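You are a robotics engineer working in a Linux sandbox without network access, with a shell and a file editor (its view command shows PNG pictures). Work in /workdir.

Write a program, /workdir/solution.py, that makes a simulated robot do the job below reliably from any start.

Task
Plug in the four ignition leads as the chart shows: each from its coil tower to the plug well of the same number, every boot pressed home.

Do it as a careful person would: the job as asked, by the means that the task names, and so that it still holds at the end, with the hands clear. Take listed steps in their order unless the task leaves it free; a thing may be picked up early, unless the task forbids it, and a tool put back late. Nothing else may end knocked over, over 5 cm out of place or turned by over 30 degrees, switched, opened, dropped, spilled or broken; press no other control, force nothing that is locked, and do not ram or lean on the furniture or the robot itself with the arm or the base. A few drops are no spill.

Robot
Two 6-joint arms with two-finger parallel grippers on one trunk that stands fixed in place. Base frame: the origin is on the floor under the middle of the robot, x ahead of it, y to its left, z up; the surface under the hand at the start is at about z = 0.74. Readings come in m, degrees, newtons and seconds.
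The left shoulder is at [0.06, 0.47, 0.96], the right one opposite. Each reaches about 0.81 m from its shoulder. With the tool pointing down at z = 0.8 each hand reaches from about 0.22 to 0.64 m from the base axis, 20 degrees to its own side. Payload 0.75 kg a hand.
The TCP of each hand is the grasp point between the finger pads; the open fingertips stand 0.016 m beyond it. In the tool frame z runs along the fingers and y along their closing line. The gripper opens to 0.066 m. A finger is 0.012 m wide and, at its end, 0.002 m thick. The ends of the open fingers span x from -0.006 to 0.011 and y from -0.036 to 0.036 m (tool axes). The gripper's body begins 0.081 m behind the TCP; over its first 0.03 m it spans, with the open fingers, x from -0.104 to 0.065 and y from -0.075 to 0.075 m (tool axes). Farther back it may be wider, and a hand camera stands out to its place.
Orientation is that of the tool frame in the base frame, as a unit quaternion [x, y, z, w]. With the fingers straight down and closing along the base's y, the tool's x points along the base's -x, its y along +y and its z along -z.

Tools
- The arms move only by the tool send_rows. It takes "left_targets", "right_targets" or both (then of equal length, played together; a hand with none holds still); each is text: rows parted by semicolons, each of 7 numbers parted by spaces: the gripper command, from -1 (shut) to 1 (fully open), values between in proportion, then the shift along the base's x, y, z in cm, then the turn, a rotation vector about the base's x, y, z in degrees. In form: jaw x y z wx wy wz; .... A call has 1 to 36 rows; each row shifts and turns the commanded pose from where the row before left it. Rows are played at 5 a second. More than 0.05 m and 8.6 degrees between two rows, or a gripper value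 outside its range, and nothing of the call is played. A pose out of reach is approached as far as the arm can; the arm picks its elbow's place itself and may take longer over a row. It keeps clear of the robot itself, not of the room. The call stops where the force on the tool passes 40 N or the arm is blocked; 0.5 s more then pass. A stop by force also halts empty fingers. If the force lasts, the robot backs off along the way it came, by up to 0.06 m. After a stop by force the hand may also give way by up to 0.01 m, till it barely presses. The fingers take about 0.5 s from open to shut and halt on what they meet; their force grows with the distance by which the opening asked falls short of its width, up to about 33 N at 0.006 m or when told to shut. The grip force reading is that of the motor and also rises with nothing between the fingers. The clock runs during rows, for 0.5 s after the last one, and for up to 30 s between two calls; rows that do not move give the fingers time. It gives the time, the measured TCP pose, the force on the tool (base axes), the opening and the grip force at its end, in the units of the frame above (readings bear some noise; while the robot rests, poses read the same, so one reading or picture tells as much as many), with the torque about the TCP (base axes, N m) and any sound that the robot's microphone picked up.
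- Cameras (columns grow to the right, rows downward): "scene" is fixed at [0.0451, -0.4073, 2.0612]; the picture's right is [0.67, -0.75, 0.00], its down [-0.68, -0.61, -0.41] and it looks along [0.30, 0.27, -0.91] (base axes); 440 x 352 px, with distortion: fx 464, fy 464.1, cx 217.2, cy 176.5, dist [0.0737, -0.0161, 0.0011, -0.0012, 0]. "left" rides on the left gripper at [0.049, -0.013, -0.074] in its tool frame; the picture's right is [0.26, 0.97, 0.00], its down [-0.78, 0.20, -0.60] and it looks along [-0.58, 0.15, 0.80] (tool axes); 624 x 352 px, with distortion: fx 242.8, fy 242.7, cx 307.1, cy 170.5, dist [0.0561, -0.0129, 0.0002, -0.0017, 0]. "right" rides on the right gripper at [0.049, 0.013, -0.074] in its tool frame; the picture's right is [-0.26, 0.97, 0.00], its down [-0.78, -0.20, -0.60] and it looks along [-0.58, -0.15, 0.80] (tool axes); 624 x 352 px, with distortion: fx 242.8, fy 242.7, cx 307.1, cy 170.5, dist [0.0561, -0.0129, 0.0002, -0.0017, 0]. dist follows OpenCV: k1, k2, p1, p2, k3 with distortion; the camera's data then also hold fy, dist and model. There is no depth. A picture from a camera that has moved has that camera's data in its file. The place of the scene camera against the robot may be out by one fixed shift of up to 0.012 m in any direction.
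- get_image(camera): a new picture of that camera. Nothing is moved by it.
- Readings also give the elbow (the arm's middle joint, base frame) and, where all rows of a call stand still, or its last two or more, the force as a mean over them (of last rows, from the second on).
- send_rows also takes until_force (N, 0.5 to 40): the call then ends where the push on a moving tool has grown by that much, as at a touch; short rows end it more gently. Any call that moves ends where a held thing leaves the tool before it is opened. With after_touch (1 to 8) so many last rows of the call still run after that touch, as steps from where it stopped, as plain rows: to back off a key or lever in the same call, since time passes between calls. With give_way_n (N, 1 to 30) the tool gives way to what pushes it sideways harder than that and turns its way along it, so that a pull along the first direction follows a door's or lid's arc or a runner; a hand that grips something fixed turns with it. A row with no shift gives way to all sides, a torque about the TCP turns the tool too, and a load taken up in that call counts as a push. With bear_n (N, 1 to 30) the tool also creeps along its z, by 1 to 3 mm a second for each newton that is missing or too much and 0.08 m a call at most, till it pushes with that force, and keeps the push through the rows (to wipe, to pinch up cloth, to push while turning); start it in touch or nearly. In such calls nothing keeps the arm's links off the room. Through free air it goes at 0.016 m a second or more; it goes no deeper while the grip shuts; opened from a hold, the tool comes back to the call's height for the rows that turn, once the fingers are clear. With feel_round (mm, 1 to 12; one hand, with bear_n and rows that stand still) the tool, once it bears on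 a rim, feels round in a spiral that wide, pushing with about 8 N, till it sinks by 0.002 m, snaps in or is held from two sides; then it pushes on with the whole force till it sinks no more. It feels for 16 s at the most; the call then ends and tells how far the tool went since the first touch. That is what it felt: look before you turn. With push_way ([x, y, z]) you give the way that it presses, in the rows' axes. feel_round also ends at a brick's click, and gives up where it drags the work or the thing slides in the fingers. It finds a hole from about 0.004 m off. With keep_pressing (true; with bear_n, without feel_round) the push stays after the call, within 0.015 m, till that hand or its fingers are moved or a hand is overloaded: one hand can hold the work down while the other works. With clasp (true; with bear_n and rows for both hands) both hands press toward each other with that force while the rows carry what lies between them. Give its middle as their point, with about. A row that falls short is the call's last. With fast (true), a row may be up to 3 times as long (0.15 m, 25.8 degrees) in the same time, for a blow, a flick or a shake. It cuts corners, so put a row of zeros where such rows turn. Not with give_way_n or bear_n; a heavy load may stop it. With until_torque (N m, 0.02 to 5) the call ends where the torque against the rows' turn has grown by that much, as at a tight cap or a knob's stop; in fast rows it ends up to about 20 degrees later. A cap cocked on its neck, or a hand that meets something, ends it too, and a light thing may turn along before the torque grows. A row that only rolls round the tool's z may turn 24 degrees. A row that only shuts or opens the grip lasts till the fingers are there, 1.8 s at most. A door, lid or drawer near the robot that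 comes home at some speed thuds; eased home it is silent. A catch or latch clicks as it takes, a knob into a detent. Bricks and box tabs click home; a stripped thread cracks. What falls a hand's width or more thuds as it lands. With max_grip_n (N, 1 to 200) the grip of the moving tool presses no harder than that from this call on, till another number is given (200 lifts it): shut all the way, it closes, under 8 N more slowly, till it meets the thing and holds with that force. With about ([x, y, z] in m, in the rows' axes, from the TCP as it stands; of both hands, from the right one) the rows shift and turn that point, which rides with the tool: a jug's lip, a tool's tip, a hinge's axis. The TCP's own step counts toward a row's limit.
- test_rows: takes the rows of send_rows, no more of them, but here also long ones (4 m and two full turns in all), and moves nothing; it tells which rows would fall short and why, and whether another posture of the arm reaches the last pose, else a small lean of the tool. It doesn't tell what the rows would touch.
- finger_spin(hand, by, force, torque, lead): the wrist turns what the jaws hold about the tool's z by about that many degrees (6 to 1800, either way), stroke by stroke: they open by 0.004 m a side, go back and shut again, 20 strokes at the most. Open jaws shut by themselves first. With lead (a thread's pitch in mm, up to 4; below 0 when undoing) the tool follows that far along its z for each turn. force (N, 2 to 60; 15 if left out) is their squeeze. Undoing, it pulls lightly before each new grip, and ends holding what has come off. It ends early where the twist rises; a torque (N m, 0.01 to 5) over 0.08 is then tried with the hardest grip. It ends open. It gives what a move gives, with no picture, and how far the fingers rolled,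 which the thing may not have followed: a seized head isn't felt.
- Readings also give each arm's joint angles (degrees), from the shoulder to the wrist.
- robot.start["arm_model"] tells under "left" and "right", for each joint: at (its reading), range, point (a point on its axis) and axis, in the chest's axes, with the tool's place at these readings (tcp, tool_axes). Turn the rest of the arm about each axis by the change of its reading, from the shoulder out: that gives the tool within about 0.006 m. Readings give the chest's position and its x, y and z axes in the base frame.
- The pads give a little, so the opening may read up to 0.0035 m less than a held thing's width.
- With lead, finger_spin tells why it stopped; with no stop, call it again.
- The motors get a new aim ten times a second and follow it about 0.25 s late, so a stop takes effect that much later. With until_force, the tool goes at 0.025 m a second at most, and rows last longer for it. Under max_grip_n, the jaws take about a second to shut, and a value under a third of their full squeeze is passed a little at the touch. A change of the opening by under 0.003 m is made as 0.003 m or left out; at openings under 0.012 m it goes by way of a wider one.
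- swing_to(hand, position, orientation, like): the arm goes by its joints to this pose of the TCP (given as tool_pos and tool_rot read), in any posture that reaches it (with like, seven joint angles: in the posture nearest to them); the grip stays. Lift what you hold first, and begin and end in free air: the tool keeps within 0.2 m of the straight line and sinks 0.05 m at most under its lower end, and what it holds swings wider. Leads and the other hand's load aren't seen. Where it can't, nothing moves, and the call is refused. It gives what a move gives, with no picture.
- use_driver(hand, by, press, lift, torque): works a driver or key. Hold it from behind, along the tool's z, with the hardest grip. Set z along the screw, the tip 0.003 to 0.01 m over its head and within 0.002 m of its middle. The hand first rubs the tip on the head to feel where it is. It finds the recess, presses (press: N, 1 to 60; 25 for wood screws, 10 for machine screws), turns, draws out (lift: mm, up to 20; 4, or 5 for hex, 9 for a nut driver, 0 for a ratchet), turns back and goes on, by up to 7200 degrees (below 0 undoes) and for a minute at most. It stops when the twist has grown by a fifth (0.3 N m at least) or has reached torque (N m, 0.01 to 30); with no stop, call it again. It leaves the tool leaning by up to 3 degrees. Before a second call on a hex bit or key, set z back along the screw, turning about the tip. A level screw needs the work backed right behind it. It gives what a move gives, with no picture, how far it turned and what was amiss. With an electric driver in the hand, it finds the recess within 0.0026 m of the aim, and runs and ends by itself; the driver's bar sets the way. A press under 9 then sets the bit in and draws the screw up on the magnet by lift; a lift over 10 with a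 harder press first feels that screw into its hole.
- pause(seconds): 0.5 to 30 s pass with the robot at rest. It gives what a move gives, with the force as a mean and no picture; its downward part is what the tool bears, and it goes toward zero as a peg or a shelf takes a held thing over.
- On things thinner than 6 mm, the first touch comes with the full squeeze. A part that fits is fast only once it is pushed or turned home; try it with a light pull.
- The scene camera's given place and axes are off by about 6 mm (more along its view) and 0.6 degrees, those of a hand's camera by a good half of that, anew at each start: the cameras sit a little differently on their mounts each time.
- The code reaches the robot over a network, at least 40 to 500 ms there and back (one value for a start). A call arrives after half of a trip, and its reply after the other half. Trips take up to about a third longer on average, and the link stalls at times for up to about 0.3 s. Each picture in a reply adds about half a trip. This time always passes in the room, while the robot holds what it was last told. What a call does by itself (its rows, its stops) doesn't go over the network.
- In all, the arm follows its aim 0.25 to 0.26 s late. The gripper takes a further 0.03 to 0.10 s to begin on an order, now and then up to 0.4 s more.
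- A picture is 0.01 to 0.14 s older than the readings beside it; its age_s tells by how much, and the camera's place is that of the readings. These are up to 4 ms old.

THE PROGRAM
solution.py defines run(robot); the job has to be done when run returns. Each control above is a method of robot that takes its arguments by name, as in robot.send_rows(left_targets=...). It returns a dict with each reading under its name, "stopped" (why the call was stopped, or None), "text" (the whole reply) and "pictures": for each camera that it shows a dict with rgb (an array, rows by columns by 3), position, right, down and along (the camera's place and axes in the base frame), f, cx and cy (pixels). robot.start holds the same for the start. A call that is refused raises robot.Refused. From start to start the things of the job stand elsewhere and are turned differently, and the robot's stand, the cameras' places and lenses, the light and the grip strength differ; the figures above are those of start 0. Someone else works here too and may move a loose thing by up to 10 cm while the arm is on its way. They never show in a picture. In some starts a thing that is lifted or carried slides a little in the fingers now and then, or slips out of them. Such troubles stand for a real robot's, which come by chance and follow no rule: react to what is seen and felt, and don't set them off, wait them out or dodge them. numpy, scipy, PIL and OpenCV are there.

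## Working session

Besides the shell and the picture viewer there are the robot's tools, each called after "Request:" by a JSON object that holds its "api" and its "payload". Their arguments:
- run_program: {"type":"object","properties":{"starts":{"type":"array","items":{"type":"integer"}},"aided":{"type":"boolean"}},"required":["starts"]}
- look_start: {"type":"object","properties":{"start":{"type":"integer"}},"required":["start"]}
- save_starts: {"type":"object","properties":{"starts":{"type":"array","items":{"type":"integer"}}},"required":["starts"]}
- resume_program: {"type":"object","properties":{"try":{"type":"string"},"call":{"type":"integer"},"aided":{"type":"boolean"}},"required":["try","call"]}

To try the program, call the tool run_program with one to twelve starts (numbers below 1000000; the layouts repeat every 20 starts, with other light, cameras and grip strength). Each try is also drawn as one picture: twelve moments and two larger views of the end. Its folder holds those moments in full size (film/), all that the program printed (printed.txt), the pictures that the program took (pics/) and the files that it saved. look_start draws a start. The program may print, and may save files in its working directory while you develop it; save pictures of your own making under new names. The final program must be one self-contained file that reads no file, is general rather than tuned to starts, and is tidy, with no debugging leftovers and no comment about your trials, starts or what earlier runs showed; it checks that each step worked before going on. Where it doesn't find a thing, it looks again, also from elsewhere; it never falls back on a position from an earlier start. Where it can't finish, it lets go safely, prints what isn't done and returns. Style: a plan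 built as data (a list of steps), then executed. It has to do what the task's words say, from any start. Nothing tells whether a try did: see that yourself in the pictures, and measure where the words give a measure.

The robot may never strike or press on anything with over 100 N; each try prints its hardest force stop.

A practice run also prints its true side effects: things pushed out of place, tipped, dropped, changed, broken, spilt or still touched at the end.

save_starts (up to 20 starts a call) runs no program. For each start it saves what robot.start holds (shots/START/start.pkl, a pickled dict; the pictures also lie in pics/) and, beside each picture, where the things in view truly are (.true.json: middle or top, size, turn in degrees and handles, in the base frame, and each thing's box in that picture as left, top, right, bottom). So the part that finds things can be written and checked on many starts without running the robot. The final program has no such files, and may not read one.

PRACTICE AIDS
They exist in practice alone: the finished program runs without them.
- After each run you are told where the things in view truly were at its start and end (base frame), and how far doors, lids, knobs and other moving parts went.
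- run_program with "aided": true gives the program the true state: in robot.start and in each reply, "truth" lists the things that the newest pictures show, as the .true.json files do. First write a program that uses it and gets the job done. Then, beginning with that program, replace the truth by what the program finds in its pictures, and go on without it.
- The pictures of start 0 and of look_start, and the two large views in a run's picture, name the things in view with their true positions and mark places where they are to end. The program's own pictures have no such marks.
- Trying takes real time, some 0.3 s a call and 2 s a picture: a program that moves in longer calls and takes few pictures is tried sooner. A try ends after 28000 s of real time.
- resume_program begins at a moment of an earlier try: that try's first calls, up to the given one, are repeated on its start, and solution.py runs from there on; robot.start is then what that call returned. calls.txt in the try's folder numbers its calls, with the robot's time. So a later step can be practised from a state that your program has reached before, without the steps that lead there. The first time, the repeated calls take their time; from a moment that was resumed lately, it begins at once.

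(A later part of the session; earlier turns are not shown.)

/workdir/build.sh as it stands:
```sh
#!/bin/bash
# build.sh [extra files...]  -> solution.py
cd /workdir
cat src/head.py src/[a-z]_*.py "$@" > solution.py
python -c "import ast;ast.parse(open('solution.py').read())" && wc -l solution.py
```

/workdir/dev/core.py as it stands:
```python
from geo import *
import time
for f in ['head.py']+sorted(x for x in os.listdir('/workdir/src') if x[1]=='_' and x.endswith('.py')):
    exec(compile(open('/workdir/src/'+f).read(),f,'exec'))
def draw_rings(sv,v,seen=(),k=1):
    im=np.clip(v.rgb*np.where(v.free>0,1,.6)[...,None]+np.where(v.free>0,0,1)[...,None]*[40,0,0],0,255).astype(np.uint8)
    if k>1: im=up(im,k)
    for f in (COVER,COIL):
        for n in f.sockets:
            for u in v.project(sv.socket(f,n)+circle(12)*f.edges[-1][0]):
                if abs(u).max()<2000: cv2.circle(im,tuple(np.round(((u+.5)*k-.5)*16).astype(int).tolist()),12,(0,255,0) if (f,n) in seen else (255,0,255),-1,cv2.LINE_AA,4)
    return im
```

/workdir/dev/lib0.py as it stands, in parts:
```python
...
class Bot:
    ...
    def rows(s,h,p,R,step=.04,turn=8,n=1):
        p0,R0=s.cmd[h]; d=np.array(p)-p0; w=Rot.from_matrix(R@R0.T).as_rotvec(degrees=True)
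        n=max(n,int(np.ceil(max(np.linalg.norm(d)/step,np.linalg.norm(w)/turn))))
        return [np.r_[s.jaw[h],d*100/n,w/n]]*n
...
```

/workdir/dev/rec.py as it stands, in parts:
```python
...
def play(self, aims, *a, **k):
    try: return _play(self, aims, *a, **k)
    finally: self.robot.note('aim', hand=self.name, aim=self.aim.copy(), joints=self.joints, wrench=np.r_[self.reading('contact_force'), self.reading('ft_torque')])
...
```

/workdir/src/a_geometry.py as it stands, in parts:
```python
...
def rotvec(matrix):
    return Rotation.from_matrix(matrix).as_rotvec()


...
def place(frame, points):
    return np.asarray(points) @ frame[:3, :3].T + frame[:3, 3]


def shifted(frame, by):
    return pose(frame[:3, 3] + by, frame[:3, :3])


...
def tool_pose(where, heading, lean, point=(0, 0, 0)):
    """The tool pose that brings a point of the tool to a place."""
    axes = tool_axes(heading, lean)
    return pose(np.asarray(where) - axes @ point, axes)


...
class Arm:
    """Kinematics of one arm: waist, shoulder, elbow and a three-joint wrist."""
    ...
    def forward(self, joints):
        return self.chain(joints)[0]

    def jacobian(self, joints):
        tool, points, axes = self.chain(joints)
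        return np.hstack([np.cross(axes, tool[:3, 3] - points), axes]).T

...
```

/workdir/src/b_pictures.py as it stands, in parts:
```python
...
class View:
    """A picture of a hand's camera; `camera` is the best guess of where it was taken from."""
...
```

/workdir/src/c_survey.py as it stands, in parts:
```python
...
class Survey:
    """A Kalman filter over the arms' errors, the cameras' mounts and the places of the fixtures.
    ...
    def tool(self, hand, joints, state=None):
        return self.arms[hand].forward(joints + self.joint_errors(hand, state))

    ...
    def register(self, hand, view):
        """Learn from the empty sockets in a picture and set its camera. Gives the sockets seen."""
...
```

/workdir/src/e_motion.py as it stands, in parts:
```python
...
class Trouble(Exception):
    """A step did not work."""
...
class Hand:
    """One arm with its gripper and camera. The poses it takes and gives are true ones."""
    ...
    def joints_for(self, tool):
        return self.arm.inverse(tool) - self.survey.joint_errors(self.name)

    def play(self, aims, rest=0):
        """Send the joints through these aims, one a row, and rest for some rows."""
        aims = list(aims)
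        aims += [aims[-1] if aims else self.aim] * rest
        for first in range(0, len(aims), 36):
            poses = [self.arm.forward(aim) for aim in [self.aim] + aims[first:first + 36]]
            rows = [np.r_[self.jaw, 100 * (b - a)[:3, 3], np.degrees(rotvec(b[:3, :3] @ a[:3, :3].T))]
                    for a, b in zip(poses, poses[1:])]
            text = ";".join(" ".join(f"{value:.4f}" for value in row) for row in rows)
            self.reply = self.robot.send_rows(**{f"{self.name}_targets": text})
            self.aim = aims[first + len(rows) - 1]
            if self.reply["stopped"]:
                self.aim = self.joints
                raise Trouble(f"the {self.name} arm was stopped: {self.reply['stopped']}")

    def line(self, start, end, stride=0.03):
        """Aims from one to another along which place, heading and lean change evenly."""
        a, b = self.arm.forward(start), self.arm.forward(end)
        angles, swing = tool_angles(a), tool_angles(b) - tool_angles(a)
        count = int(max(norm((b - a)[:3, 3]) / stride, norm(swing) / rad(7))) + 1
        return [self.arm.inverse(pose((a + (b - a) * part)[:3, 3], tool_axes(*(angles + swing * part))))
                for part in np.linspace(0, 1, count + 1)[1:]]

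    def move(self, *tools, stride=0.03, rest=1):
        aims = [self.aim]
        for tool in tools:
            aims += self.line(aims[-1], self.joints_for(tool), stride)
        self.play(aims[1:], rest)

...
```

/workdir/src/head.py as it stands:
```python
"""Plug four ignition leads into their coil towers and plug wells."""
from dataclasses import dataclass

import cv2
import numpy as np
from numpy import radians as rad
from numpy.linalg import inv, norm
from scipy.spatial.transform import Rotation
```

```bash
cd /workdir/dev; cat >> core.py <<'E'
def LOG(run,start):
    d=f'/workdir/runs/{run:03d}_start{start}';log=pickle.load(open(d+'/log.pkl','rb'))
    class Pic(dict):
        def __missing__(s,k):
            if k=='rgb': return cv2.imread(s['file'])[:,:,::-1].copy()
            raise KeyError(k)
    for kind,k,r in log:
        if r:
            for c in r['pictures']: r['pictures'][c]=Pic(r['pictures'][c],file=f"{d}/pics/{r.get('n',0):03d}_{c}.png")
    return log
def replay(run,start,sv=None):
    """yields (hand, view, tag, truth, survey)"""
    log=LOG(run,start);sv=Survey(log[0][2]);last=log[0][2]
    for i,(kind,k,r) in enumerate(log):
        if kind=='get_image':
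            h=k['camera'];v=View(r['pictures'][h],last[h+'_gripper_width']);v.rings=sv.register(h,v);v.n=r['n'];v.last=last
            tag=log[i+1][1]['tag'] if i+1<len(log) and log[i+1][0]=='tag' else ''
            yield h,v,tag,r.get('truth'),sv
        elif kind=='send_rows': last=r
E
head -c 5000 ../runs/010_start1/printed.txt; python -c "
from core import *
for st in (0,1):
  log=LOG(10,st)
  for i,(kind,k,r) in enumerate(log[:150]):
    if kind=='aim': print(k['hand'],np.degrees(k['aim']).round(),np.degrees(k['aim']-k['joints']).round(1),k['wrench'][:3],[l for l in log[i-1][2]['text'].split('\n') if not l.startswith(('left_','right_','chest','t:','left joints','right joints'))])
" | awk 'NR<=12||(NR>38&&NR<80)'
```

```text
left first [-10.  20.  -0.] ['v3', 'v4', 'v2', 'v1'] [-0.1 -0.1 -0.   1.5  0.9  0.5] [ 0.   0.1 -0.1] [ 0.5571 -0.0028  0.7997 -0.0013  0.      0.0001  0.5571 -0.3078  0.8047  0.      0.      0.    ]
left s [-70.  25.   0.] ['v1', 'v2'] [-0.1  0.1 -0.1  1.4  0.7  0.5] [-0.5 -0.1 -0.2] [ 0.5592 -0.0039  0.8    -0.0027  0.     -0.003   0.5592 -0.3089  0.805   0.      0.      0.    ]
left s [25. 20.  0.] ['v1'] [-0.   0.   0.1  1.3  0.7  0.6] [ 0.2 -0.4 -0.9] [ 0.5591 -0.0025  0.8    -0.0012  0.     -0.0026  0.5591 -0.3075  0.805   0.      0.      0.    ]
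left s [-0. 45.  0.] ['v3', 'v2', 'v1'] [-0.   0.1  0.1  1.2  0.6  0.7] [ 0.2  0.1 -1.1] [ 0.56   -0.0025  0.8003 -0.0002  0.     -0.003   0.56   -0.3075  0.8053  0.      0.      0.    ]
left s [-30.  20.   0.] ['v3', 'v4', 'v2', 'v1', 'i3'] [-0.1  0.1  0.1  1.2  0.5  0.5] [ 0.6  0.4 -1.1] [ 0.5599 -0.002   0.8004 -0.0024  0.     -0.0034  0.5592 -0.3071  0.8053  0.0001  0.     -0.    ]
left over [-100.  -25.    0.] ['v3', 'v4', 'v1'] [-0.1  0.1  0.1  1.2  0.5  0.5] [ 0.8  0.3 -1.1] [ 0.5599 -0.0017  0.8001 -0.003   0.     -0.0035  0.559  -0.3068  0.805   0.0001  0.     -0.    ]
left over [-90.  -5.   0.] ['v1', 'v4', 'v2'] [-0.1  0.1  0.1  1.2  0.5  0.4] [ 1.2  0.4 -1.2] [ 0.5598 -0.0013  0.8001 -0.0043  0.     -0.0039  0.5586 -0.3063  0.805   0.0001  0.0001  0.    ]
left over [-10.  -0.   0.] ['v2', 'v4', 'v3'] [-0.1  0.1  0.2  1.2  0.5  0.4] [ 0.9  0.6 -1.3] [ 0.5596 -0.0015  0.8002 -0.0043  0.     -0.0037  0.5584 -0.3066  0.8051  0.0001  0.0001 -0.    ]
unreachable green long
right first [15. 15.  0.] ['v3', 'i2', 'i3', 'i1', 'i4', 'v4'] [ 0.7  0.1  0.3 -2.3  1.2  1.4] [ 1.  -0.3 -0.3] [ 0.5607 -0.0009  0.8    -0.0007  0.     -0.0033  0.5604 -0.3067  0.8044 -0.0014 -0.0059 -0.0057]
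right s [-40.  10.   0.] ['i1', 'i2', 'i4'] [ 0.7  0.1  0.2 -2.6  1.1  1.5] [ 1.4 -0.9 -0.8] [ 0.5606 -0.0009  0.8001 -0.0012  0.     -0.0033  0.5603 -0.307   0.8045 -0.002  -0.0022 -0.0027]
right s [70. 30.  0.] ['i1', 'i4', 'i3'] [ 0.6  0.2  0.3 -2.7  1.1  1.6] [ 1.7 -0.7 -2. ] [ 0.5605 -0.0011  0.7997 -0.0017  0.     -0.0033  0.56   -0.3074  0.8041 -0.0027 -0.0009 -0.0012]
right s [-0. 35.  0.] ['v3', 'i3', 'v4', 'i1', 'i4'] [ 0.6  0.1  0.4 -2.7  1.1  1.6] [ 1.6 -0.8 -2.1] [ 0.5602 -0.0014  0.7998 -0.0024  0.     -0.0034  0.5596 -0.3077  0.8041 -0.0038 -0.0013 -0.0013]
right over [ 90. -25.   0.] ['v3', 'i2', 'i3', 'i4', 'i1'] [ 0.6  0.1  0.5 -2.7  1.1  1.6] [ 1.4 -0.7 -2.3] [ 0.5598 -0.0018  0.7997 -0.0024  0.     -0.0033  0.5592 -0.3081  0.804  -0.0031 -0.0017 -0.0013]
right over [ 90. -25.   0.] ['i2', 'i4'] [ 0.6  0.1  0.5 -2.7  1.1  1.6] [ 1.5 -0.7 -2.3] [ 0.5599 -0.0018  0.7997 -0.0023  0.     -0.0033  0.5593 -0.3081  0.8039 -0.003  -0.0014 -0.001 ]
right over [10. -0.  0.] ['i3', 'i1'] [ 0.6  0.1  0.4 -2.7  1.1  1.5] [ 1.3 -0.9 -2.1] [ 0.56   -0.0017  0.7995 -0.0017  0.     -0.0033  0.5596 -0.308   0.8038 -0.0024 -0.0017 -0.0014]
1 [0.15 0.15 0.15 0.4  0.4  0.4 ] [-3.52  1.92 -2.02 -6.16  6.35 -0.  ] [ 3.67 -1.77  2.17  6.56 -5.95  0.4 ] [-0.48  0.14 -1.53  0.25 -0.51 -0.1 ]
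2 [0.3 0.3 0.3 0.8 0.8 0.8] [-3.48  1.93 -1.99 -6.16  6.62  0.78] [ 3.78 -1.63  2.29  6.96 -5.82  0.02] [-0.56  0.13 -1.39  0.29 -0.71 -0.03]
3 [0.45 0.45 0.45 1.2  1.2  1.2 ] [-3.11  1.89 -1.56 -5.58  6.54  1.17] [ 3.56 -1.44  2.01  6.78 -5.34  0.03] [-0.69  0.02 -1.52  0.27 -0.71 -0.06]
4 [0.6 0.6 0.6 1.6 1.6 1.6] [-3.13  1.9  -1.03 -4.05  7.1   0.3 ] [ 3.73 -1.3   1.63  5.65 -5.5   1.3 ] [-0.3  -0.26 -1.34  0.21 -0.54 -0.09]
5 [0.75 0.75 0.75 2.   2.   2.  ] [-2.99  1.86 -1.03 -3.82  7.51  0.79] [ 3.74 -1.11  1.78  5.82 -5.51  1.21] [-0.84 -1.07 -1.61  0.32 -0.49 -0.05]
6 [0.9 0.9 0.9 2.4 2.4 2.4] [-2.66  1.92 -1.12 -4.05  7.74  2.42] [ 3.56 -1.02  2.02  6.45 -5.34 -0.02] [-0.37 -0.15 -0.42  0.16 -0.33  0.03]
5 [0.75 0.75 0.75 2.   2.   2.  ] [-2.71  1.95 -1.1  -3.82  7.96  1.49] [ 3.46 -1.2   1.85  5.82 -5.96  0.51] [-0.07 -0.38 -0.03  0.08  0.01  0.05]
4 [0.6 0.6 0.6 1.6 1.6 1.6] [-2.68  1.9  -1.13 -5.52  7.53  2.19] [ 3.28 -1.3   1.73  7.12 -5.93 -0.59] [ 0.44  0.66  0.94 -0.18  0.33  0.03]
3 [0.45 0.45 0.45 1.2  1.2  1.2 ] [-2.77  1.88 -0.99 -5.11  7.24  1.02] [ 3.22 -1.43  1.44  6.31 -6.04  0.18] [ 0.03  0.45  0.97 -0.21  0.22  0.02]
2 [0.3 0.3 0.3 0.8 0.8 0.8] [-3.03  1.88 -1.07 -5.16  6.76  0.22] [ 3.33 -1.58  1.37  5.96 -5.96  0.58] [-0.11  0.69  0.56 -0.22  0.04 -0.05]
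1 [0.15 0.15 0.15 0.4  0.4  0.4 ] [-3.07  1.87 -1.41 -6.65  6.41  0.84] [ 3.22 -1.72  1.56  7.05 -6.01 -0.44] [ 1.13  1.03  1.6  -0.25  0.65  0.1 ]
0 [0. 0. 0. 0. 0. 0.] [-3.26  1.88 -1.58 -7.04  5.94  0.51] [ 3.26 -1.88  1.58  7.04 -5.94 -0.51] [ 0.57  1.07  1.11 -0.34  0.3  -0.07]
-1 [-0.15 -0.15 -0.15 -0.4  -0.4  -0.4 ] [-3.57  1.83 -1.91 -7.98  5.77  0.62] [ 3.42 -1.98  1.76  7.58 -6.17 -1.02] [ 0.26  1.4   0.94 -0.27  0.03 -0.05]
-2 [-0.3 -0.3 -0.3 -0.8 -0.8 -0.8] [-3.87  1.88 -1.87 -7.53  5.67 -0.46] [ 3.57 -2.18  1.57  6.73 -6.47 -0.34] [ 0.69  2.01  1.79 -0.33  0.12  0.07]
-3 [-0.45 -0.45 -0.45 -1.2  -1.2  -1.2 ] right [ -0. -16. 115.  -0.  81.  -0.] [ 0.7 -0.   0.3 -0.3 -0.6  0.7] [4.9 1.1 0.5] []
left [ 48.  22.  68. -13.  75.  39.] [ 0.2 -0.4  0.1 -0.9 -0.2  0.7] [ 1.9 -2.5  1.3] []
left [ 27.  41.  61.  20.  63. -48.] [ 0.4 -0.4  0.3 -0.9 -1.7  0.2] [-9.7  4.7 -0.3] []
left [ 44.  57.  32. -18.  85.  70.] [ 0.1  1.2 -2.4 -0.2  1.1  0.1] [-10.4  10.8  -0.5] []
left [ 51.  45.  71. -50.  47.  83.] [ 0.1 -0.9 -0.8 -0.5  0.7  0.5] [ 7.1 -9.6 -3.1] []
left [43. 53. 33. -4. 77. 14.] [ 0.4  0.4 -1.1 -1.   0.3  0.4] [-10.8  10.1  -2.3] []
left [ 53.  49.  35. -15. 117. -41.] [  7.3 -10.2  17.7 -14.3   2.2 -18.9] [ 6.8 -6.9 -1.9] ['left hand out of reach, approached as far as the arm can: row 8 (row 8: the arm is stretched; short by 0.012 m and 7.0 degrees)']
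left [ 51.  42.  43.  -2. 101. -38.] [  7.6  -5.4   4.3 -14.7   9.  -15. ] [ 12.9 -11.4   2.3] []
left [ 59.  40.  42.   1. 100.  49.] [ -0.6   3.6 -10.   10.7  20.5 -21.6] [-5.4  9.6 -2.3] []
left [ 43.  44.  71. -26.  94. -41.] [  7.2  -3.5  11.4 -13.2   3.8 -12.6] [ 1.3 -0.9  2.1] []
left [ 43.  51.  72. -26.  88. -38.] [  6.8  -2.1   9.7 -12.7   5.2 -11. ] [ 0.9 -1.5  3.2] []
left [ 51.  61.  39. -23. 112. -40.] [  6.4  -9.8  23.  -12.3  -1.1 -15.7] [-5.8  6.8  2. ] []
right [  12.   26.  107.   86.   31. -109.] [ 0.4  0.2  0.3  0.7 -0.9 -0.8] [1.5 0.  1.9] []
right [  13.   26.  107.   86.   31. -109.] [ 0.3  0.2  0.2  0.2 -0.8 -0.3] [0.2 0.2 1.9] []
right [  13.   26.  107.   87.   32. -108.] [ 0.2  0.3  0.   0.6 -0.2 -0.9] [1.2 0.5 1.4] []
right [  13.   26.  107.   86.   31. -109.] [ 0.   0.2 -0.1  0.7 -0.8 -1.1] [ 1.2  0.2 -0.4] []
right [  12.   26.  107.   86.   31. -109.] [ 0.  -0.  -0.2  1.  -1.4 -1.4] [-2.6 -0.8  0.4] []
right [  0. -16. 115.  -0.  81.  -0.] [ 0.3  0.2  0.2 -0.5 -0.8  0.5] [6.3 0.9 1.3] []
left [ 48.  22.  68. -13.  75.  39.] [ 0.2 -1.3  0.7 -0.8 -0.5  0.4] [ 8.4 -8.9  1.6] []
left [ 29.  39.  63.  17.  59. -48.] [ 0.4 -0.   0.  -1.  -1.8  0.6] [-8.6  4.7 -1.2] []
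left [ 45.  56.  33. -20.  83.  70.] [ 0.1  2.3 -4.2  0.1  2.2 -0. ] [-10.5  10.3  -1. ] []
left [ 53.  44.  71. -52.  46.  83.] [ 0.3 -1.  -1.  -0.3  1.   0.5] [ 6.3 -8.5 -3.3] []
left [45. 52. 34. -6. 74. 15.] [ 0.3  1.3 -2.5 -0.9  1.   0.3] [-10.5  10.1  -2.1] []
left [ 56.  46.  42. -20. 109. -48.] [  9.7 -13.8  28.3 -18.1  -1.8 -25.8] [-2.   2.1  0.4] ['left hand out of reach, approached as far as the arm can: row 8 (row 8: the arm is stretched; short by 0.009 m and 6.0 degrees)']
left [ 52.  47.  34.  -4. 102. -39.] [  9.   -5.5   3.9 -17.9  12.8 -24.3] [ 11.  -11.1   1.1] []
left [ 59.  48.  26.  -1. 105.  48.] [ -1.1   4.6 -13.9  14.8  25.1 -32.9] [-5.7 11.5 -3.6] []
left [ 35.  29. 101. -33.  76. -41.] [ -26.7  -27.7   87.2   -3.7  -11.5 -141.5] [-2.2  4.8  0.6] ['left hand out of reach, approached as far as the arm can: row 5 (row 5: the arm is stretched; short by 0.013 m and 6.0 degrees)']
left [ 35.  37. 101. -34.  69. -37.] [ -26.8  -13.    59.5   -3.    -1.7 -147.3] [  8.5 -14.7  -0.5] []
left [ 52.  66.  29. -26. 114. -43.] [  -6.2   20.4  -25.1    0.4   54.7 -117.1] [  7.6 -12.8  -0.7] []
left [ 59.  52.  57. -20. 104. -31.] [  -3.8  -10.    41.    13.9   27.9 -144.3] [-3.2  5.3  0.5] ['left hand out of reach, approached as far as the arm can: row 7 (row 7: the arm is stretched; short by 0.01 m and 4.0 degrees)']
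left [ 59.  58.  57. -20.  98. -29.] [  -3.9   -0.5   20.3   18.1   34.7 -152.8] [ 3.7 -7.7 -2.4] []
left [ 61.  41.  78. -19.  94. -26.] [   1.6    6.1   -5.8   14.9   59.3 -105.4] [ 4.8 -7.9 -2.9] []
left [ 61.  47.  79. -19.  88. -23.] [   1.7    8.8   -8.1   23.3   59.3 -112.6] [ 0.5 -0.5  3. ] []
left [  6. -16. 114.  -1.  81.   6.] [ -60.2  -85.9   97.7   58.9   14.5 -144.7] [-1.7  6.9  1.2] ['left hand out of reach, approached as far as the arm can: row 12 (row 12: joint 2 at its end (1 is at the shoulder); short by 0.013 m and 6.0 degrees)']
right [22. 17. 87. -2. 62.  8.] [ 0.2  0.9 -1.8 -0.7  0.5  0.4] [-7.2 -2.6 -1.1] []
right [20. 33. 76. -7. 65. 63.] [-0.3  0.9 -2.1  0.3  1.  -0. ] [-8.4 -3.1 -1.4] []
right [  4.  30.  86.  36.  54. -85.] [ 0.2  0.  -0.5 -0.6 -1.   0.3] [-8.2 -0.6  1.2] []
right [ 42.  33.  85. -34.  39.  65.] [ 4.3  2.8 -5.2 -2.7  5.2  8. ] [-6.2 -8.9  1.5] ['right hand out of reach, approached as far as the arm can: row 10 (row 10: the arm would meet the other arm; short by 0.015 m and 5.0 degrees)']
right [ 45.  29.  71. -15.  96. -45.] [ 6.8 -0.7  0.6 -1.6 -2.   1.9] [16.5  2.3  3.7] []
right [ 33.  14.  95. -18.  84. -53.] [ 3.  -1.4  1.5 -1.8 -3.3  7.7] [9.1 5.5 0.8] []
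right [40.  5. 96.  3. 78. 29.] [ 3.7  1.3 -2.4 -3.2  1.2  8.8] [7.9 4.4 1.8] []
right [ 40.  31.  96. -26.  79. -39.] [ 3.1  0.1  1.  -1.9 -2.   7.7] [0.6 1.1 2.7] []
right [ 40.  39.  97. -27.  72. -35.] [ 3.   0.8 -0.1 -1.8 -1.5  8. ] [2.2 0.7 2.6] []
right [ 32.  38.  84. -29.  81. -48.] [ 2.5  0.3  0.2 -2.1 -2.1  7.4] [-7.2 -4.7  1.4] []
right [ 32.  45.  84. -30.  75. -44.] [ 2.5  0.3  0.8 -2.3 -2.6  8. ] [0.6 0.  2.6] []
right [ 45.  24. 109. -24.  76. -33.] [ 3.9 -0.6  0.3 -1.4 -1.7  8.6] [ 5.6  5.  -3.9] []
right [ 45.  33. 109. -25.  68. -29.] [ 3.7  1.4 -0.6 -1.6 -1.1  8.3] [ 1.8 -0.2  2.8] []
right [ 22.  18. 120. -36.  63. -44.] [ 3.5 -1.3  1.9 -2.1 -2.4  9.1] [ 6.2  3.7 -2.3] []
right [ 22.  28. 120. -40.  56. -37.] [ 3.4  0.5  1.8 -2.9 -2.5  9.9] [2.3 0.9 3.1] []
right [ 19.   7. 112. -31.  79. -63.] [ 3.  -2.5  2.3 -1.  -2.8  7.8] [-0.7 -0.1 -4.9] []
right [   7.   23.  110.   90.   28. -114.] [ 3.5 -1.9  2.3  6.6 -6.2  0.2] [ 5.7  0.  -1.3] []
right [   7.   23.  110.   91.   28. -114.] [ 3.7 -1.8  2.2  6.6 -6.   0.4] [ 5.9  0.4 -1.2] []
right [   7.   23.  110.   91.   28. -113.] [ 3.8 -1.6  2.3  7.  -5.8  0. ] [ 5.3  0.6 -1.1] []
```

```bash
cd /workdir/dev; python -c "
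from core import *
log=LOG(10,0);on=False
sv=Survey(log[0][2]);A=sv.arms['right']
for i,(kind,k,r) in enumerate(log):
    if kind=='tag' and k['tag']=='friction': on=True
    if kind=='aim' and on:
        rp=log[i-1][2];q=np.array(rp['right_joint angles'])[Arm.JOINTS]
        print(np.degrees(k['aim']).round(2),q,(np.degrees(k['aim'])-q).round(2),((A.forward(k['aim'])[:3,3]-rp['right_tool_pos'])*1000).round(1),rp['right_contact_force'],rp.get('right_mean force'))
print(rp['text'])
"
```

```text
[  11.96   25.46  106.58   84.67   29.87 -110.26] [  11.6   25.6  106.2   83.9   30.7 -109.7] [ 0.36 -0.14  0.38  0.77 -0.83 -0.56] [-0.5  0.9 -0.6] [2.1, 0.8, 0.9] None
[  12.11   25.61  106.73   85.07   30.27 -109.86] [  11.7   25.6  106.4   83.8   31.  -108.8] [ 0.41  0.01  0.33  1.27 -0.73 -1.06] [-0.6  1.8 -0.9] [2.1, 0.4, 0.8] None
[  12.26   25.76  106.88   85.47   30.67 -109.46] [  12.    25.6  106.6   84.7   31.2 -108.5] [ 0.26  0.16  0.28  0.77 -0.53 -0.96] [-0.5  0.6 -2.5] [0.5, 0.2, 1.0] None
[  12.41   25.91  107.03   85.87   31.07 -109.06] [  12.    25.7  106.7   85.1   32.  -108.2] [ 0.41  0.21  0.33  0.77 -0.93 -0.86] [-0.5  0.9 -3.6] [1.5, 0.0, 1.9] None
[  12.56   26.06  107.18   86.27   31.47 -108.66] [  12.3   25.9  106.9   86.1   32.1 -108.4] [ 0.26  0.16  0.28  0.17 -0.63 -0.26] [-0.9  0.6 -3.4] [0.2, 0.2, 1.9] None
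[  12.71   26.21  107.33   86.67   31.87 -108.26] [  12.6   25.9  107.2   85.9   32.1 -107.2] [ 0.11  0.31  0.13  0.77 -0.23 -1.06] [-0.1  0.9 -2.7] [1.2, 0.5, 1.4] None
[  12.56   26.06  107.18   86.27   31.47 -108.66] [  12.5   25.9  107.3   85.7   32.4 -107.7] [ 0.06  0.16 -0.12  0.57 -0.93 -0.96] [ 2.8 -1.4 -0.8] [1.2, 0.2, -0.4] None
[  12.41   25.91  107.03   85.87   31.07 -109.06] [  12.4   25.9  107.3   85.2   32.4 -107.9] [ 0.01  0.01 -0.27  0.67 -1.33 -1.16] [ 5.  -2.4  1.2] [-2.6, -0.8, 0.4] None
[  12.26   25.76  106.88   85.47   30.67 -109.46] [  12.1   25.9  106.9   84.3   31.8 -108. ] [ 0.16 -0.14 -0.02  1.17 -1.13 -1.46] [ 3.4 -1.   2.1] [-0.1, -0.8, 0.0] None
[  12.11   25.61  106.73   85.07   30.27 -109.86] [  11.9   25.9  106.9   84.5   31.7 -109.2] [ 0.21 -0.29 -0.17  0.57 -1.43 -0.66] [ 4.3 -1.3  3.3] [-1.1, -1.1, 0.5] None
[  11.96   25.46  106.58   84.67   29.87 -110.26] [  11.9   25.9  106.7   83.7   31.  -108.8] [ 0.06 -0.44 -0.12  0.97 -1.13 -1.46] [ 4.3 -1.5  5.3] [-3.2, -1.0, -1.8] None
[  11.81   25.31  106.43   84.27   29.47 -110.66] [  11.9   26.   106.5   83.6   30.9 -109.3] [-0.09 -0.69 -0.07  0.67 -1.43 -1.36] [ 5.2 -3.9  5.8] [-2.8, -0.6, -0.7] None
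[  11.66   25.16  106.28   83.87   29.07 -111.06] [  11.6   26.   106.2   82.9   30.3 -109.9] [ 0.06 -0.84  0.08  0.97 -1.23 -1.16] [ 4.1 -1.4  7.3] [1.8, -0.5, -1.0] None
[  11.51   25.01  106.13   83.47   28.67 -111.46] [  11.3   26.   106.1   82.3   29.9 -110.1] [ 0.21 -0.99  0.03  1.17 -1.23 -1.36] [ 4.1 -0.6  8.9] [2.4, 0.9, -2.9] None
[  11.36   24.86  105.98   83.07   28.27 -111.86] [  11.2   26.   106.1   82.3   29.6 -110.7] [ 0.16 -1.14 -0.12  0.77 -1.33 -1.16] [ 5.2 -1.5 10.8] [1.7, 0.1, -3.0] None
[  11.21   24.71  105.83   82.67   27.87 -112.26] [  10.9   25.9  106.1   81.4   29.6 -110.7] [ 0.31 -1.19 -0.27  1.27 -1.73 -1.56] [ 6.9 -0.6 13.2] [1.3, -0.1, -5.2] None
[  11.06   24.56  105.68   82.27   27.47 -112.66] [  10.8   25.8  105.9   81.1   28.7 -111.5] [ 0.26 -1.24 -0.22  1.17 -1.23 -1.16] [ 5.8  0.1 13.1] [0.5, 1.6, -2.9] None
[  10.91   24.41  105.53   81.87   27.07 -113.06] [  10.8   25.8  105.6   80.2   28.6 -111.3] [ 0.11 -1.39 -0.07  1.67 -1.53 -1.76] [ 6.  -1.6 13.8] [0.3, -0.4, -3.9] None
[  11.06   24.56  105.68   82.27   27.47 -112.66] [  10.8   25.7  105.6   81.6   28.5 -112.1] [ 0.26 -1.14  0.08  0.67 -1.03 -0.56] [ 2.7  0.2 10.5] [4.5, 1.8, -3.6] None
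[  11.21   24.71  105.83   82.67   27.87 -112.26] [  10.8   25.7  105.6   81.9   28.7 -111.4] [ 0.41 -0.99  0.23  0.77 -0.83 -0.86] [0.9 2.2 8.2] [4.9, 0.9, -2.4] None
[  11.36   24.86  105.98   83.07   28.27 -111.86] [  10.9   25.7  105.6   81.7   29.5 -110.5] [ 0.46 -0.84  0.38  1.37 -1.23 -1.36] [1.1 1.5 6.4] [0.9, 0.3, -0.9] None
[  11.51   25.01  106.13   83.47   28.67 -111.46] [  11.2   25.7  105.6   82.2   29.5 -110. ] [ 0.31 -0.69  0.53  1.27 -0.83 -1.46] [-0.1  1.3  4.6] [4.8, 1.2, -1.6] None
[  11.66   25.16  106.28   83.87   29.07 -111.06] [  11.3   25.7  105.8   82.7   29.9 -109.6] [ 0.36 -0.54  0.48  1.17 -0.83 -1.46] [-0.3  1.6  2.7] [4.5, 1.2, -1.0] None
[  11.81   25.31  106.43   84.27   29.47 -110.66] [  11.3   25.7  105.9   82.7   30.5 -108.9] [ 0.51 -0.39  0.53  1.57 -1.03 -1.76] [-0.7  2.3  1.6] [3.9, 0.9, -0.5] None
[  11.96   25.46  106.58   84.67   29.87 -110.26] [  11.6   25.7  106.3   83.3   30.5 -108.9] [ 0.36 -0.24  0.28  1.37 -0.63 -1.36] [0.3 1.8 1.7] [3.5, 0.7, -0.5] None
[  12.11   25.61  106.73   85.07   30.27 -109.86] [  11.7   25.7  106.4   83.8   31.  -108.3] [ 0.41 -0.09  0.33  1.27 -0.73 -1.56] [-0.2  1.7 -0.3] [2.7, 0.9, 0.4] None
[  12.26   25.76  106.88   85.47   30.67 -109.46] [  11.9   25.7  106.4   84.4   31.5 -108.1] [ 0.36  0.06  0.48  1.07 -0.83 -1.36] [-1.3  1.2 -3. ] [0.9, 0.0, 0.7] None
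[  12.41   25.91  107.03   85.87   31.07 -109.06] [  12.2   25.7  106.6   85.1   31.8 -108. ] [ 0.21  0.21  0.43  0.77 -0.73 -1.06] [-1.2  0.3 -4.1] [0.8, -0.3, 2.6] None
[  12.56   26.06  107.18   86.27   31.47 -108.66] [  12.2   25.8  106.9   85.8   32.1 -108. ] [ 0.36  0.26  0.28  0.47 -0.63 -0.66] [-1.3  1.3 -4.2] [1.1, 0.8, 2.3] None
[  12.71   26.21  107.33   86.67   31.87 -108.26] [  12.4   25.8  107.2   86.2   32.7 -108.1] [ 0.31  0.41  0.13  0.47 -0.83 -0.16] [-0.4  0.8 -4.5] [1.2, 0.7, 2.2] None
[  12.71   26.21  107.33   86.67   31.87 -108.26] [  12.4   25.8  107.2   86.2   32.7 -108.1] [ 0.31  0.41  0.13  0.47 -0.83 -0.16] [-0.4  0.8 -4.5] [0.0, 0.9, 1.5] [0.78, 0.29, 2.35]
[  12.71   26.21  107.33   86.67   31.87 -108.26] [  12.4   25.8  107.2   86.2   32.7 -108.1] [ 0.31  0.41  0.13  0.47 -0.83 -0.16] [-0.4  0.8 -4.5] [1.3, 0.7, 1.5] [0.83, 0.17, 2.64]
[  12.26   25.76  106.88   85.47   30.67 -109.46] [  12.2   25.9  107.2   85.3   31.7 -108.9] [ 0.06 -0.14 -0.32  0.17 -1.03 -0.56] [ 4.4 -1.9  2.2] [-1.0, -0.7, -0.7] None
[  11.81   25.31  106.43   84.27   29.47 -110.66] [  11.6   25.9  106.9   83.2   30.6 -109.7] [ 0.21 -0.59 -0.47  1.07 -1.13 -0.96] [6.3 0.1 8.6] [-0.1, -0.5, -2.2] None
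[  11.36   24.86  105.98   83.07   28.27 -111.86] [  11.    25.9  106.4   82.7   29.9 -111.3] [ 0.36 -1.04 -0.42  0.37 -1.63 -0.56] [ 6.3 -0.1 11.4] [-0.2, 0.1, -2.7] None
[  11.81   25.31  106.43   84.27   29.47 -110.66] [  11.3   25.9  106.4   82.8   30.3 -109.4] [ 0.51 -0.59  0.03  1.47 -0.83 -1.26] [2.2 3.2 6.4] [0.9, 0.2, -1.4] None
[  12.26   25.76  106.88   85.47   30.67 -109.46] [  11.9   25.9  106.4   84.5   31.7 -108.5] [ 0.36 -0.14  0.48  0.97 -1.03 -0.96] [-0.6  1.  -1.5] [0.7, 0.3, 1.7] None
t: 135.5
left_tool_pos: [0.3675, 0.4147, 1.0125]
left_tool_rot: [-0.185, 0.973, -0.064, 0.122]
left_contact_force: [3.9, -1.4, 1.3]
left_ft_torque: [-0.06, 0.19, -0.03]
left_gripper_width: 0.033
left_grasp_force: 0.1
left_joint angles: [8.7, -17.9, 0.0, 119.2, 2.5, 63.1, 29.3]
left_elbow: [0.0249, 0.475, 1.264]
right_tool_pos: [0.5527, -0.2599, 0.8804]
right_tool_rot: [-0.378, 0.814, 0.209, 0.389]
right_contact_force: [0.7, 0.3, 1.7]
right_ft_torque: [-0.21, -0.09, -0.08]
right_gripper_width: 0.033
right_grasp_force: 0.0
right_joint angles: [11.9, 25.9, 0.0, 106.4, 84.5, 31.7, -108.5]
right_elbow: [0.2399, -0.4321, 1.2039]
right joints allow a turn about the tool's z of: [280.0, -60.0]
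chest position: [-0.0001, 0.0001, 0.96]
chest axes: [[1.0, 0.0, 0.0], [0.0, 1.0, 0.0], [0.0, 0.0, 1.0]]
```

```bash
cd /workdir; python - <<'E'
import re
s=open('src/e_motion.py').read()
a=s.index('    def line(self');b=s.index('    def move(self')
s=s[:a]+'''    def line(self, start, end, stride=0.03):
        """Evenly spaced aims from one to another, close enough for rows."""
        poses = [self.arm.forward(aim) for aim in np.linspace(start, end, 9)]
        count = max(max(norm((b - a)[:3, 3]) / stride, norm(rotvec(b[:3, :3] @ a[:3, :3].T)) / rad(7))
                    for a, b in zip(poses, poses[1:]))
        return list(np.linspace(start, end, int(8 * count) + 2)[1:])

'''+s[b:]
s=s.replace('''            if self.reply["stopped"]:
                self.aim = self.joints
                raise Trouble(f"the {self.name} arm was stopped: {self.reply['stopped']}")
''','''            if self.reply["stopped"] or "out of reach" in self.reply["text"]:
                self.aim = self.joints
                raise Trouble(f"the {self.name} arm fell short: {self.reply['stopped'] or 'out of reach'}")
''')
open('src/e_motion.py','w').write(s)
E
cat > dev/x2.py <<'E'
def settle(h,tool,point,mode,n=9):
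    goal=place(tool,point);out=[]
    band=rad([.35,1.4,.8]);way=np.sign(h.way[:3])
    for i in range(n):
        q=h.joints;now=h.pose;e=goal-place(now,point);out.append(norm(e)*1000)
        if i==0 or mode=='all': step=(h.joints_for(tool)-q)*(.7 if mode!='all1' else 1)
        else:
            J=h.arm.jacobian(q);Jp=J[:3]+np.cross(J[3:].T,now[:3,:3]@point).T
            step=np.r_[np.linalg.solve(Jp[:,:3],e)*.8,0,0,0]
        if mode=='kick':
            for j in range(3):
                if abs(step[j])>rad(.05) and np.sign(step[j])!=way[j]: way[j]=-way[j]; step[j]+=way[j]*band[j]*.6
        h.play([h.aim+step],0)
    print(h.name,mode,np.round(out,1),'xyz',(e*1000).round(1),'rot',np.degrees(rotvec(now[:3,:3]@tool[:3,:3].T)).round(1))
def run(robot):
    sv=Survey(robot.start); L,R=[Hand(robot,n,sv) for n in('left','right')]
    R.move(tool_pose([.33,-.47,1.02],0,0));rng=np.random.default_rng(0)
    for h,base in ((L,tool_pose([.56,.1,.93],0,rad(52))),(R,tool_pose([.55,-.28,.93],rad(45),rad(52))),(R,tool_pose([.38,-.3,.85],rad(90),rad(-38)))):
        if h is R: L.move(tool_pose([.33,.44,1.02],0,0))
        for mode in ['all','three','kick']:
            for k in range(3):
                t=shifted(base,np.r_[rng.normal(size=2)*.004,0])
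                h.move(shifted(base,[0,0,.05]),rest=0);a=h.aim.copy();h.move(t,rest=0);h.way=h.aim-a
                settle(h,t,np.array([.025,0,.025]),mode)
E
./build.sh dev/x2.py dev/rec.py
```

```text
545 solution.py
```

Request:
{"api": "run_program", "payload": {"starts": [0,2]}}

```text
start 0: the program ran to its end; ended at 279 s after 300 calls; force stops 0; side effects: none; picture: runs/011_start0/film.png
truly, at the start (base frame, m): red ignition lead middle [0.449, -0.093, 0.744]; red long boot middle [0.447, 0.248, 0.75], turned -91.0 degrees; red short boot middle [0.45, -0.422, 0.75], turned 91.0 degrees; yellow ignition lead middle [0.317, -0.123, 0.744]; yellow long boot middle [0.304, 0.197, 0.75], turned -84.0 degrees; yellow short boot middle [0.33, -0.432, 0.75], turned -134.0 degrees; green ignition lead middle [0.425, -0.096, 0.745]; green long boot middle [0.43, 0.145, 0.75], turned -92.0 degrees; green short boot middle [0.42, -0.325, 0.75], turned -101.0 degrees; blue ignition lead middle [0.349, -0.139, 0.745]; blue long boot middle [0.35, 0.087, 0.75], turned -93.0 degrees; blue short boot middle [0.347, -0.353, 0.75], turned 83.0 degrees
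truly, at the end (base frame, m): red ignition lead middle [0.449, -0.093, 0.744]; red long boot middle [0.447, 0.248, 0.75], turned -91.0 degrees; red short boot middle [0.45, -0.422, 0.75], turned 91.0 degrees; yellow ignition lead middle [0.317, -0.123, 0.744]; yellow long boot middle [0.304, 0.197, 0.75], turned -84.0 degrees; yellow short boot middle [0.33, -0.432, 0.75], turned -134.0 degrees; green ignition lead middle [0.425, -0.096, 0.745]; green long boot middle [0.43, 0.145, 0.75], turned -92.0 degrees; green short boot middle [0.42, -0.325, 0.75], turned -101.0 degrees; blue ignition lead middle [0.349, -0.139, 0.745]; blue long boot middle [0.35, 0.087, 0.75], turned -93.0 degrees; blue short boot middle [0.347, -0.353, 0.75], turned 83.0 degrees
left all [6.  6.6 2.1 1.4 1.4 1.6 2.5 1.7 1.7] xyz [-0.9  1.4 -0.3] rot [-0.1 -0.1 -0. ]
left all [4.8 0.9 4.4 4.8 0.7 1.8 0.8 0.3 2.7] xyz [1.8 0.8 1.8] rot [0.1 0.6 0.1]
left all [4.7 1.9 3.3 3.  1.8 1.4 2.5 2.6 2.1] xyz [ 0.   2.1 -0.5] rot [-0.  -0.2 -0.1]
left three [5.6 1.1 2.1 2.3 2.6 2.4 2.  2.2 1.9] xyz [-1.7 -0.2 -0.8] rot [-0.4 -0.3 -0.2]
left three [4.3 4.8 0.8 0.8 0.8 1.6 2.1 2.7 1. ] xyz [-0.8  0.2 -0.6] rot [-0.1  0.  -0.3]
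left three [3.  1.  1.  2.  2.8 0.4 0.4 1.5 1.7] xyz [ 0.5  1.5 -0.7] rot [-0.1 -0.2 -0.6]
left kick [5.1 2.  3.3 2.5 1.6 2.  2.3 1.4 0.7] xyz [ 0.2 -0.7  0. ] rot [ 0.   0.  -0.5]
left kick [6.4 1.5 0.8 1.  1.8 1.1 2.6 3.7 2.6] xyz [ 0.5 -0.2  2.5] rot [-0.1  0.  -0.3]
left kick [3.9 1.2 1.  1.1 0.5 2.8 3.4 1.  1.9] xyz [-0.8  0.4 -1.7] rot [ 0.  -0.3 -0.2]
right all [2.9 1.8 0.3 0.6 0.5 0.8 2.4 1.2 0.7] xyz [-0.6  0.3 -0. ] rot [ 0.2 -0.  -0. ]
right all [3.8 4.5 3.5 1.2 1.3 1.4 3.2 1.6 1.6] xyz [0.4 1.  1.2] rot [-0.1  0.2  0. ]
right all [3.8 0.8 0.7 2.3 2.9 1.8 2.1 2.1 1.1] xyz [ 0.3 -0.5  1. ] rot [ 0.1 -0.1  0.3]
right three [5.4 1.2 2.  3.4 4.  4.5 4.6 4.7 0.8] xyz [-0.5  0.1  0.7] rot [ 0.3  0.3 -0. ]
right three [5.4 0.8 1.8 3.5 4.  3.1 3.  2.4 2.8] xyz [ 0.6 -0.5  2.7] rot [ 0.3  0.4 -0.1]
right three [1.2 2.9 3.3 4.6 3.7 2.9 2.3 1.3 2.9] xyz [-2.1  0.7 -1.8] rot [-0.  -0.1 -0.4]
right kick [6.  1.7 1.3 1.9 1.4 1.5 2.3 1.4 1.6] xyz [ 1.2 -0.2  1.1] rot [ 0.5  0.4 -0.2]
right kick [6.4 1.9 1.8 1.9 2.1 2.  0.9 0.4 0.5] xyz [ 0.4 -0.   0.3] rot [0.1 0.1 0.3]
right kick [4.4 1.4 0.9 0.4 0.4 0.6 1.7 3.  1.2] xyz [-0.8  0.6  0.5] rot [ 0.4  0.5 -0.1]
right all [7.2 2.  0.7 0.9 0.9 0.9 2.8 2.9 2.4] xyz [1.4 0.1 1.9] rot [-0.1  0.6  0.4]
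right all [5.9 1.5 1.2 1.3 1.3 1.2 1.1 1.5 1.4] xyz [ 0.8 -0.  -1.1] rot [-0.4  0.3  0.2]
right all [6.2 0.7 2.4 2.5 2.  1.9 0.7 1.9 1.4] xyz [-0.  -1.4 -0. ] rot [0.1 0.1 0.1]
right three [6.5 1.6 0.8 1.  2.  2.1 1.8 1.6 1.6] xyz [0.6 0.5 1.5] rot [ 0.2  0.5 -0.1]
right three [3.9 2.  1.4 2.3 2.3 2.2 2.  1.9 1.3] xyz [-0.3 -0.1  1.3] rot [ 0.3  0.3 -0.4]
right three [5.7 1.6 1.2 1.1 1.  1.  1.4 1.1 1.4] xyz [-0.7 -0.9  0.8] rot [ 0.6  0.1 -0.4]
right kick [5.  3.6 1.7 1.5 1.5 1.3 1.  1.  0.8] xyz [-0.2  0.5 -0.6] rot [ 0.3  0.2 -0.2]
right kick [6.7 0.8 0.9 1.1 1.1 1.1 1.1 0.2 0.8] xyz [-0.3 -0.2 -0.7] rot [0.5 0.  0.3]
right kick [5.4 1.2 0.9 1.1 0.9 1.8 0.5 1.9 0.9] xyz [-0.4 -0.2 -0.8] rot [ 0.2  0.2 -0.1]

start 2: the program ran to its end; ended at 354 s after 300 calls; force stops 0; side effects: none; picture: runs/011_start2/film.png
truly, at the start (base frame, m): red ignition lead middle [0.41, -0.102, 0.744]; red long boot middle [0.439, 0.238, 0.75], turned -96.0 degrees; red short boot middle [0.382, -0.43, 0.75], turned 82.0 degrees; yellow ignition lead middle [0.314, -0.111, 0.744]; yellow long boot middle [0.306, 0.21, 0.75], turned -85.0 degrees; yellow short boot middle [0.321, -0.421, 0.75], turned -135.0 degrees; green ignition lead middle [0.456, -0.119, 0.745]; green long boot middle [0.466, 0.122, 0.75], turned -93.0 degrees; green short boot middle [0.447, -0.348, 0.75], turned -102.0 degrees; blue ignition lead middle [0.361, -0.082, 0.745]; blue long boot middle [0.367, 0.144, 0.75], turned -95.0 degrees; blue short boot middle [0.356, -0.296, 0.75], turned 82.0 degrees
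truly, at the end (base frame, m): red ignition lead middle [0.41, -0.102, 0.744]; red long boot middle [0.439, 0.238, 0.75], turned -96.0 degrees; red short boot middle [0.382, -0.43, 0.75], turned 82.0 degrees; yellow ignition lead middle [0.314, -0.111, 0.744]; yellow long boot middle [0.306, 0.21, 0.75], turned -85.0 degrees; yellow short boot middle [0.321, -0.421, 0.75], turned -135.0 degrees; green ignition lead middle [0.456, -0.119, 0.745]; green long boot middle [0.466, 0.122, 0.75], turned -93.0 degrees; green short boot middle [0.447, -0.348, 0.75], turned -102.0 degrees; blue ignition lead middle [0.361, -0.082, 0.745]; blue long boot middle [0.367, 0.144, 0.75], turned -95.0 degrees; blue short boot middle [0.356, -0.296, 0.75], turned 82.0 degrees
left all [5.  4.3 3.5 2.  2.4 2.3 1.1 0.7 1. ] xyz [-0.8  0.1 -0.4] rot [-0.1 -0.1  0.3]
left all [6.5 3.4 4.6 3.4 2.4 1.6 1.5 1.5 1.9] xyz [-0.7  0.6 -1.7] rot [ 0.  -0.1  0. ]
left all [4.7 0.9 1.  3.  4.9 2.8 2.1 1.5 1.1] xyz [-0.1  1.   0.2] rot [0. 0. 0.]
left three [2.9 2.1 3.5 1.2 0.4 0.7 0.7 0.8 0.9] xyz [0.4 0.5 0.6] rot [ 0.1 -0.2 -0.7]
left three [5.8 3.8 2.8 1.6 1.6 1.7 1.8 1.8 1.7] xyz [0.  1.  1.4] rot [ 0.1  0.  -0.1]
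left three [3.1 4.5 1.3 0.2 0.5 0.6 0.5 0.5 0.6] xyz [-0.   0.6  0.2] rot [ 0.3 -0.1 -0.4]
left kick [2.2 1.6 2.9 1.  1.1 1.1 1.  1.8 1.2] xyz [-0.2 -0.4  1.1] rot [-0.1  0.  -0.4]
left kick [5.6 2.  1.4 2.3 0.9 1.  1.6 1.8 1.1] xyz [-0.  -0.1  1.1] rot [ 0.1 -0.1 -0.1]
left kick [2.5 1.  0.7 0.8 0.8 0.7 0.7 0.7 0.6] xyz [-0.1 -0.6  0.3] rot [ 0.2  0.  -0.4]
right all [6.5 1.4 0.8 1.1 4.1 5.4 5.4 3.2 2.6] xyz [0.6 0.6 2.4] rot [-0.3  0.   0. ]
right all [2.8 1.7 1.5 1.7 1.7 2.1 3.2 5.8 3.7] xyz [ 1.9 -0.5  3.1] rot [0.  0.7 0. ]
right all [3.2 0.9 2.6 2.2 2.1 2.2 1.6 1.8 0.7] xyz [-0.4 -0.5  0.3] rot [-0.   0.2 -0.3]
right three [5.1 2.2 1.9 3.1 1.7 1.5 1.4 2.1 2.3] xyz [1.  0.5 1.9] rot [-0.   0.5 -0. ]
right three [3.7 1.4 0.7 0.6 0.9 1.2 1.5 2.2 2. ] xyz [ 1.1 -0.5  1.5] rot [ 0.2  0.5 -0.2]
right three [3.2 1.1 2.2 2.6 3.5 2.8 2.8 2.4 2.5] xyz [0.6 0.7 2.3] rot [0.1 0.5 0.1]
right kick [4.3 0.9 0.5 2.  1.6 0.5 0.7 0.8 0.9] xyz [-0.2  0.7  0.6] rot [ 0.2  0.1 -0.1]
right kick [3.5 0.5 1.5 0.6 1.4 2.3 1.1 1.3 2. ] xyz [ 1.  -0.   1.7] rot [ 0.1  0.5 -0.4]
right kick [3.1 1.8 1.2 1.8 1.7 0.5 0.6 0.6 0.6] xyz [ 0.4 -0.2  0.4] rot [ 0.3  0.2 -0.1]
right all [6.  0.9 0.6 1.4 2.1 2.1 2.1 2.1 1.9] xyz [0.6 0.8 1.7] rot [-0.2  0.1  0.1]
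right all [5.6 1.4 0.9 1.3 2.1 2.  0.5 1.3 1.3] xyz [-1.1 -0.2  0.7] rot [-0.   0.2  0.2]
right all [7.8 1.9 2.  1.5 1.7 3.1 3.1 2.9 2.9] xyz [1.6 1.2 2.1] rot [-0.3  0.3 -0. ]
right three [3.  0.5 0.7 0.7 0.4 0.4 0.3 0.3 0.3] xyz [-0.  -0.  -0.3] rot [ 0.1  0.2 -0.2]
right three [5.2 1.4 1.6 1.1 0.8 2.  2.4 2.4 1.5] xyz [1.1 0.9 0.5] rot [-0.1  0.5  0.1]
right three [6.4 2.  2.  1.9 2.1 2.1 2.2 2.4 2.5] xyz [-0.2  1.6  1.9] rot [ 0.2  0.8 -0.3]
right kick [6.3 2.6 1.5 1.7 1.3 1.7 1.1 1.4 1.4] xyz [0.9 0.7 0.7] rot [0.  0.4 0.1]
right kick [5.1 1.3 1.1 2.4 0.8 0.7 1.2 1.6 1.2] xyz [-0.3  0.8  0.9] rot [ 0.1  0.2 -0.2]
right kick [3.4 1.6 0.6 0.5 0.5 0.5 0.5 0.5 0.5] xyz [0.  0.2 0.5] rot [0.1 0.4 0. ]
```

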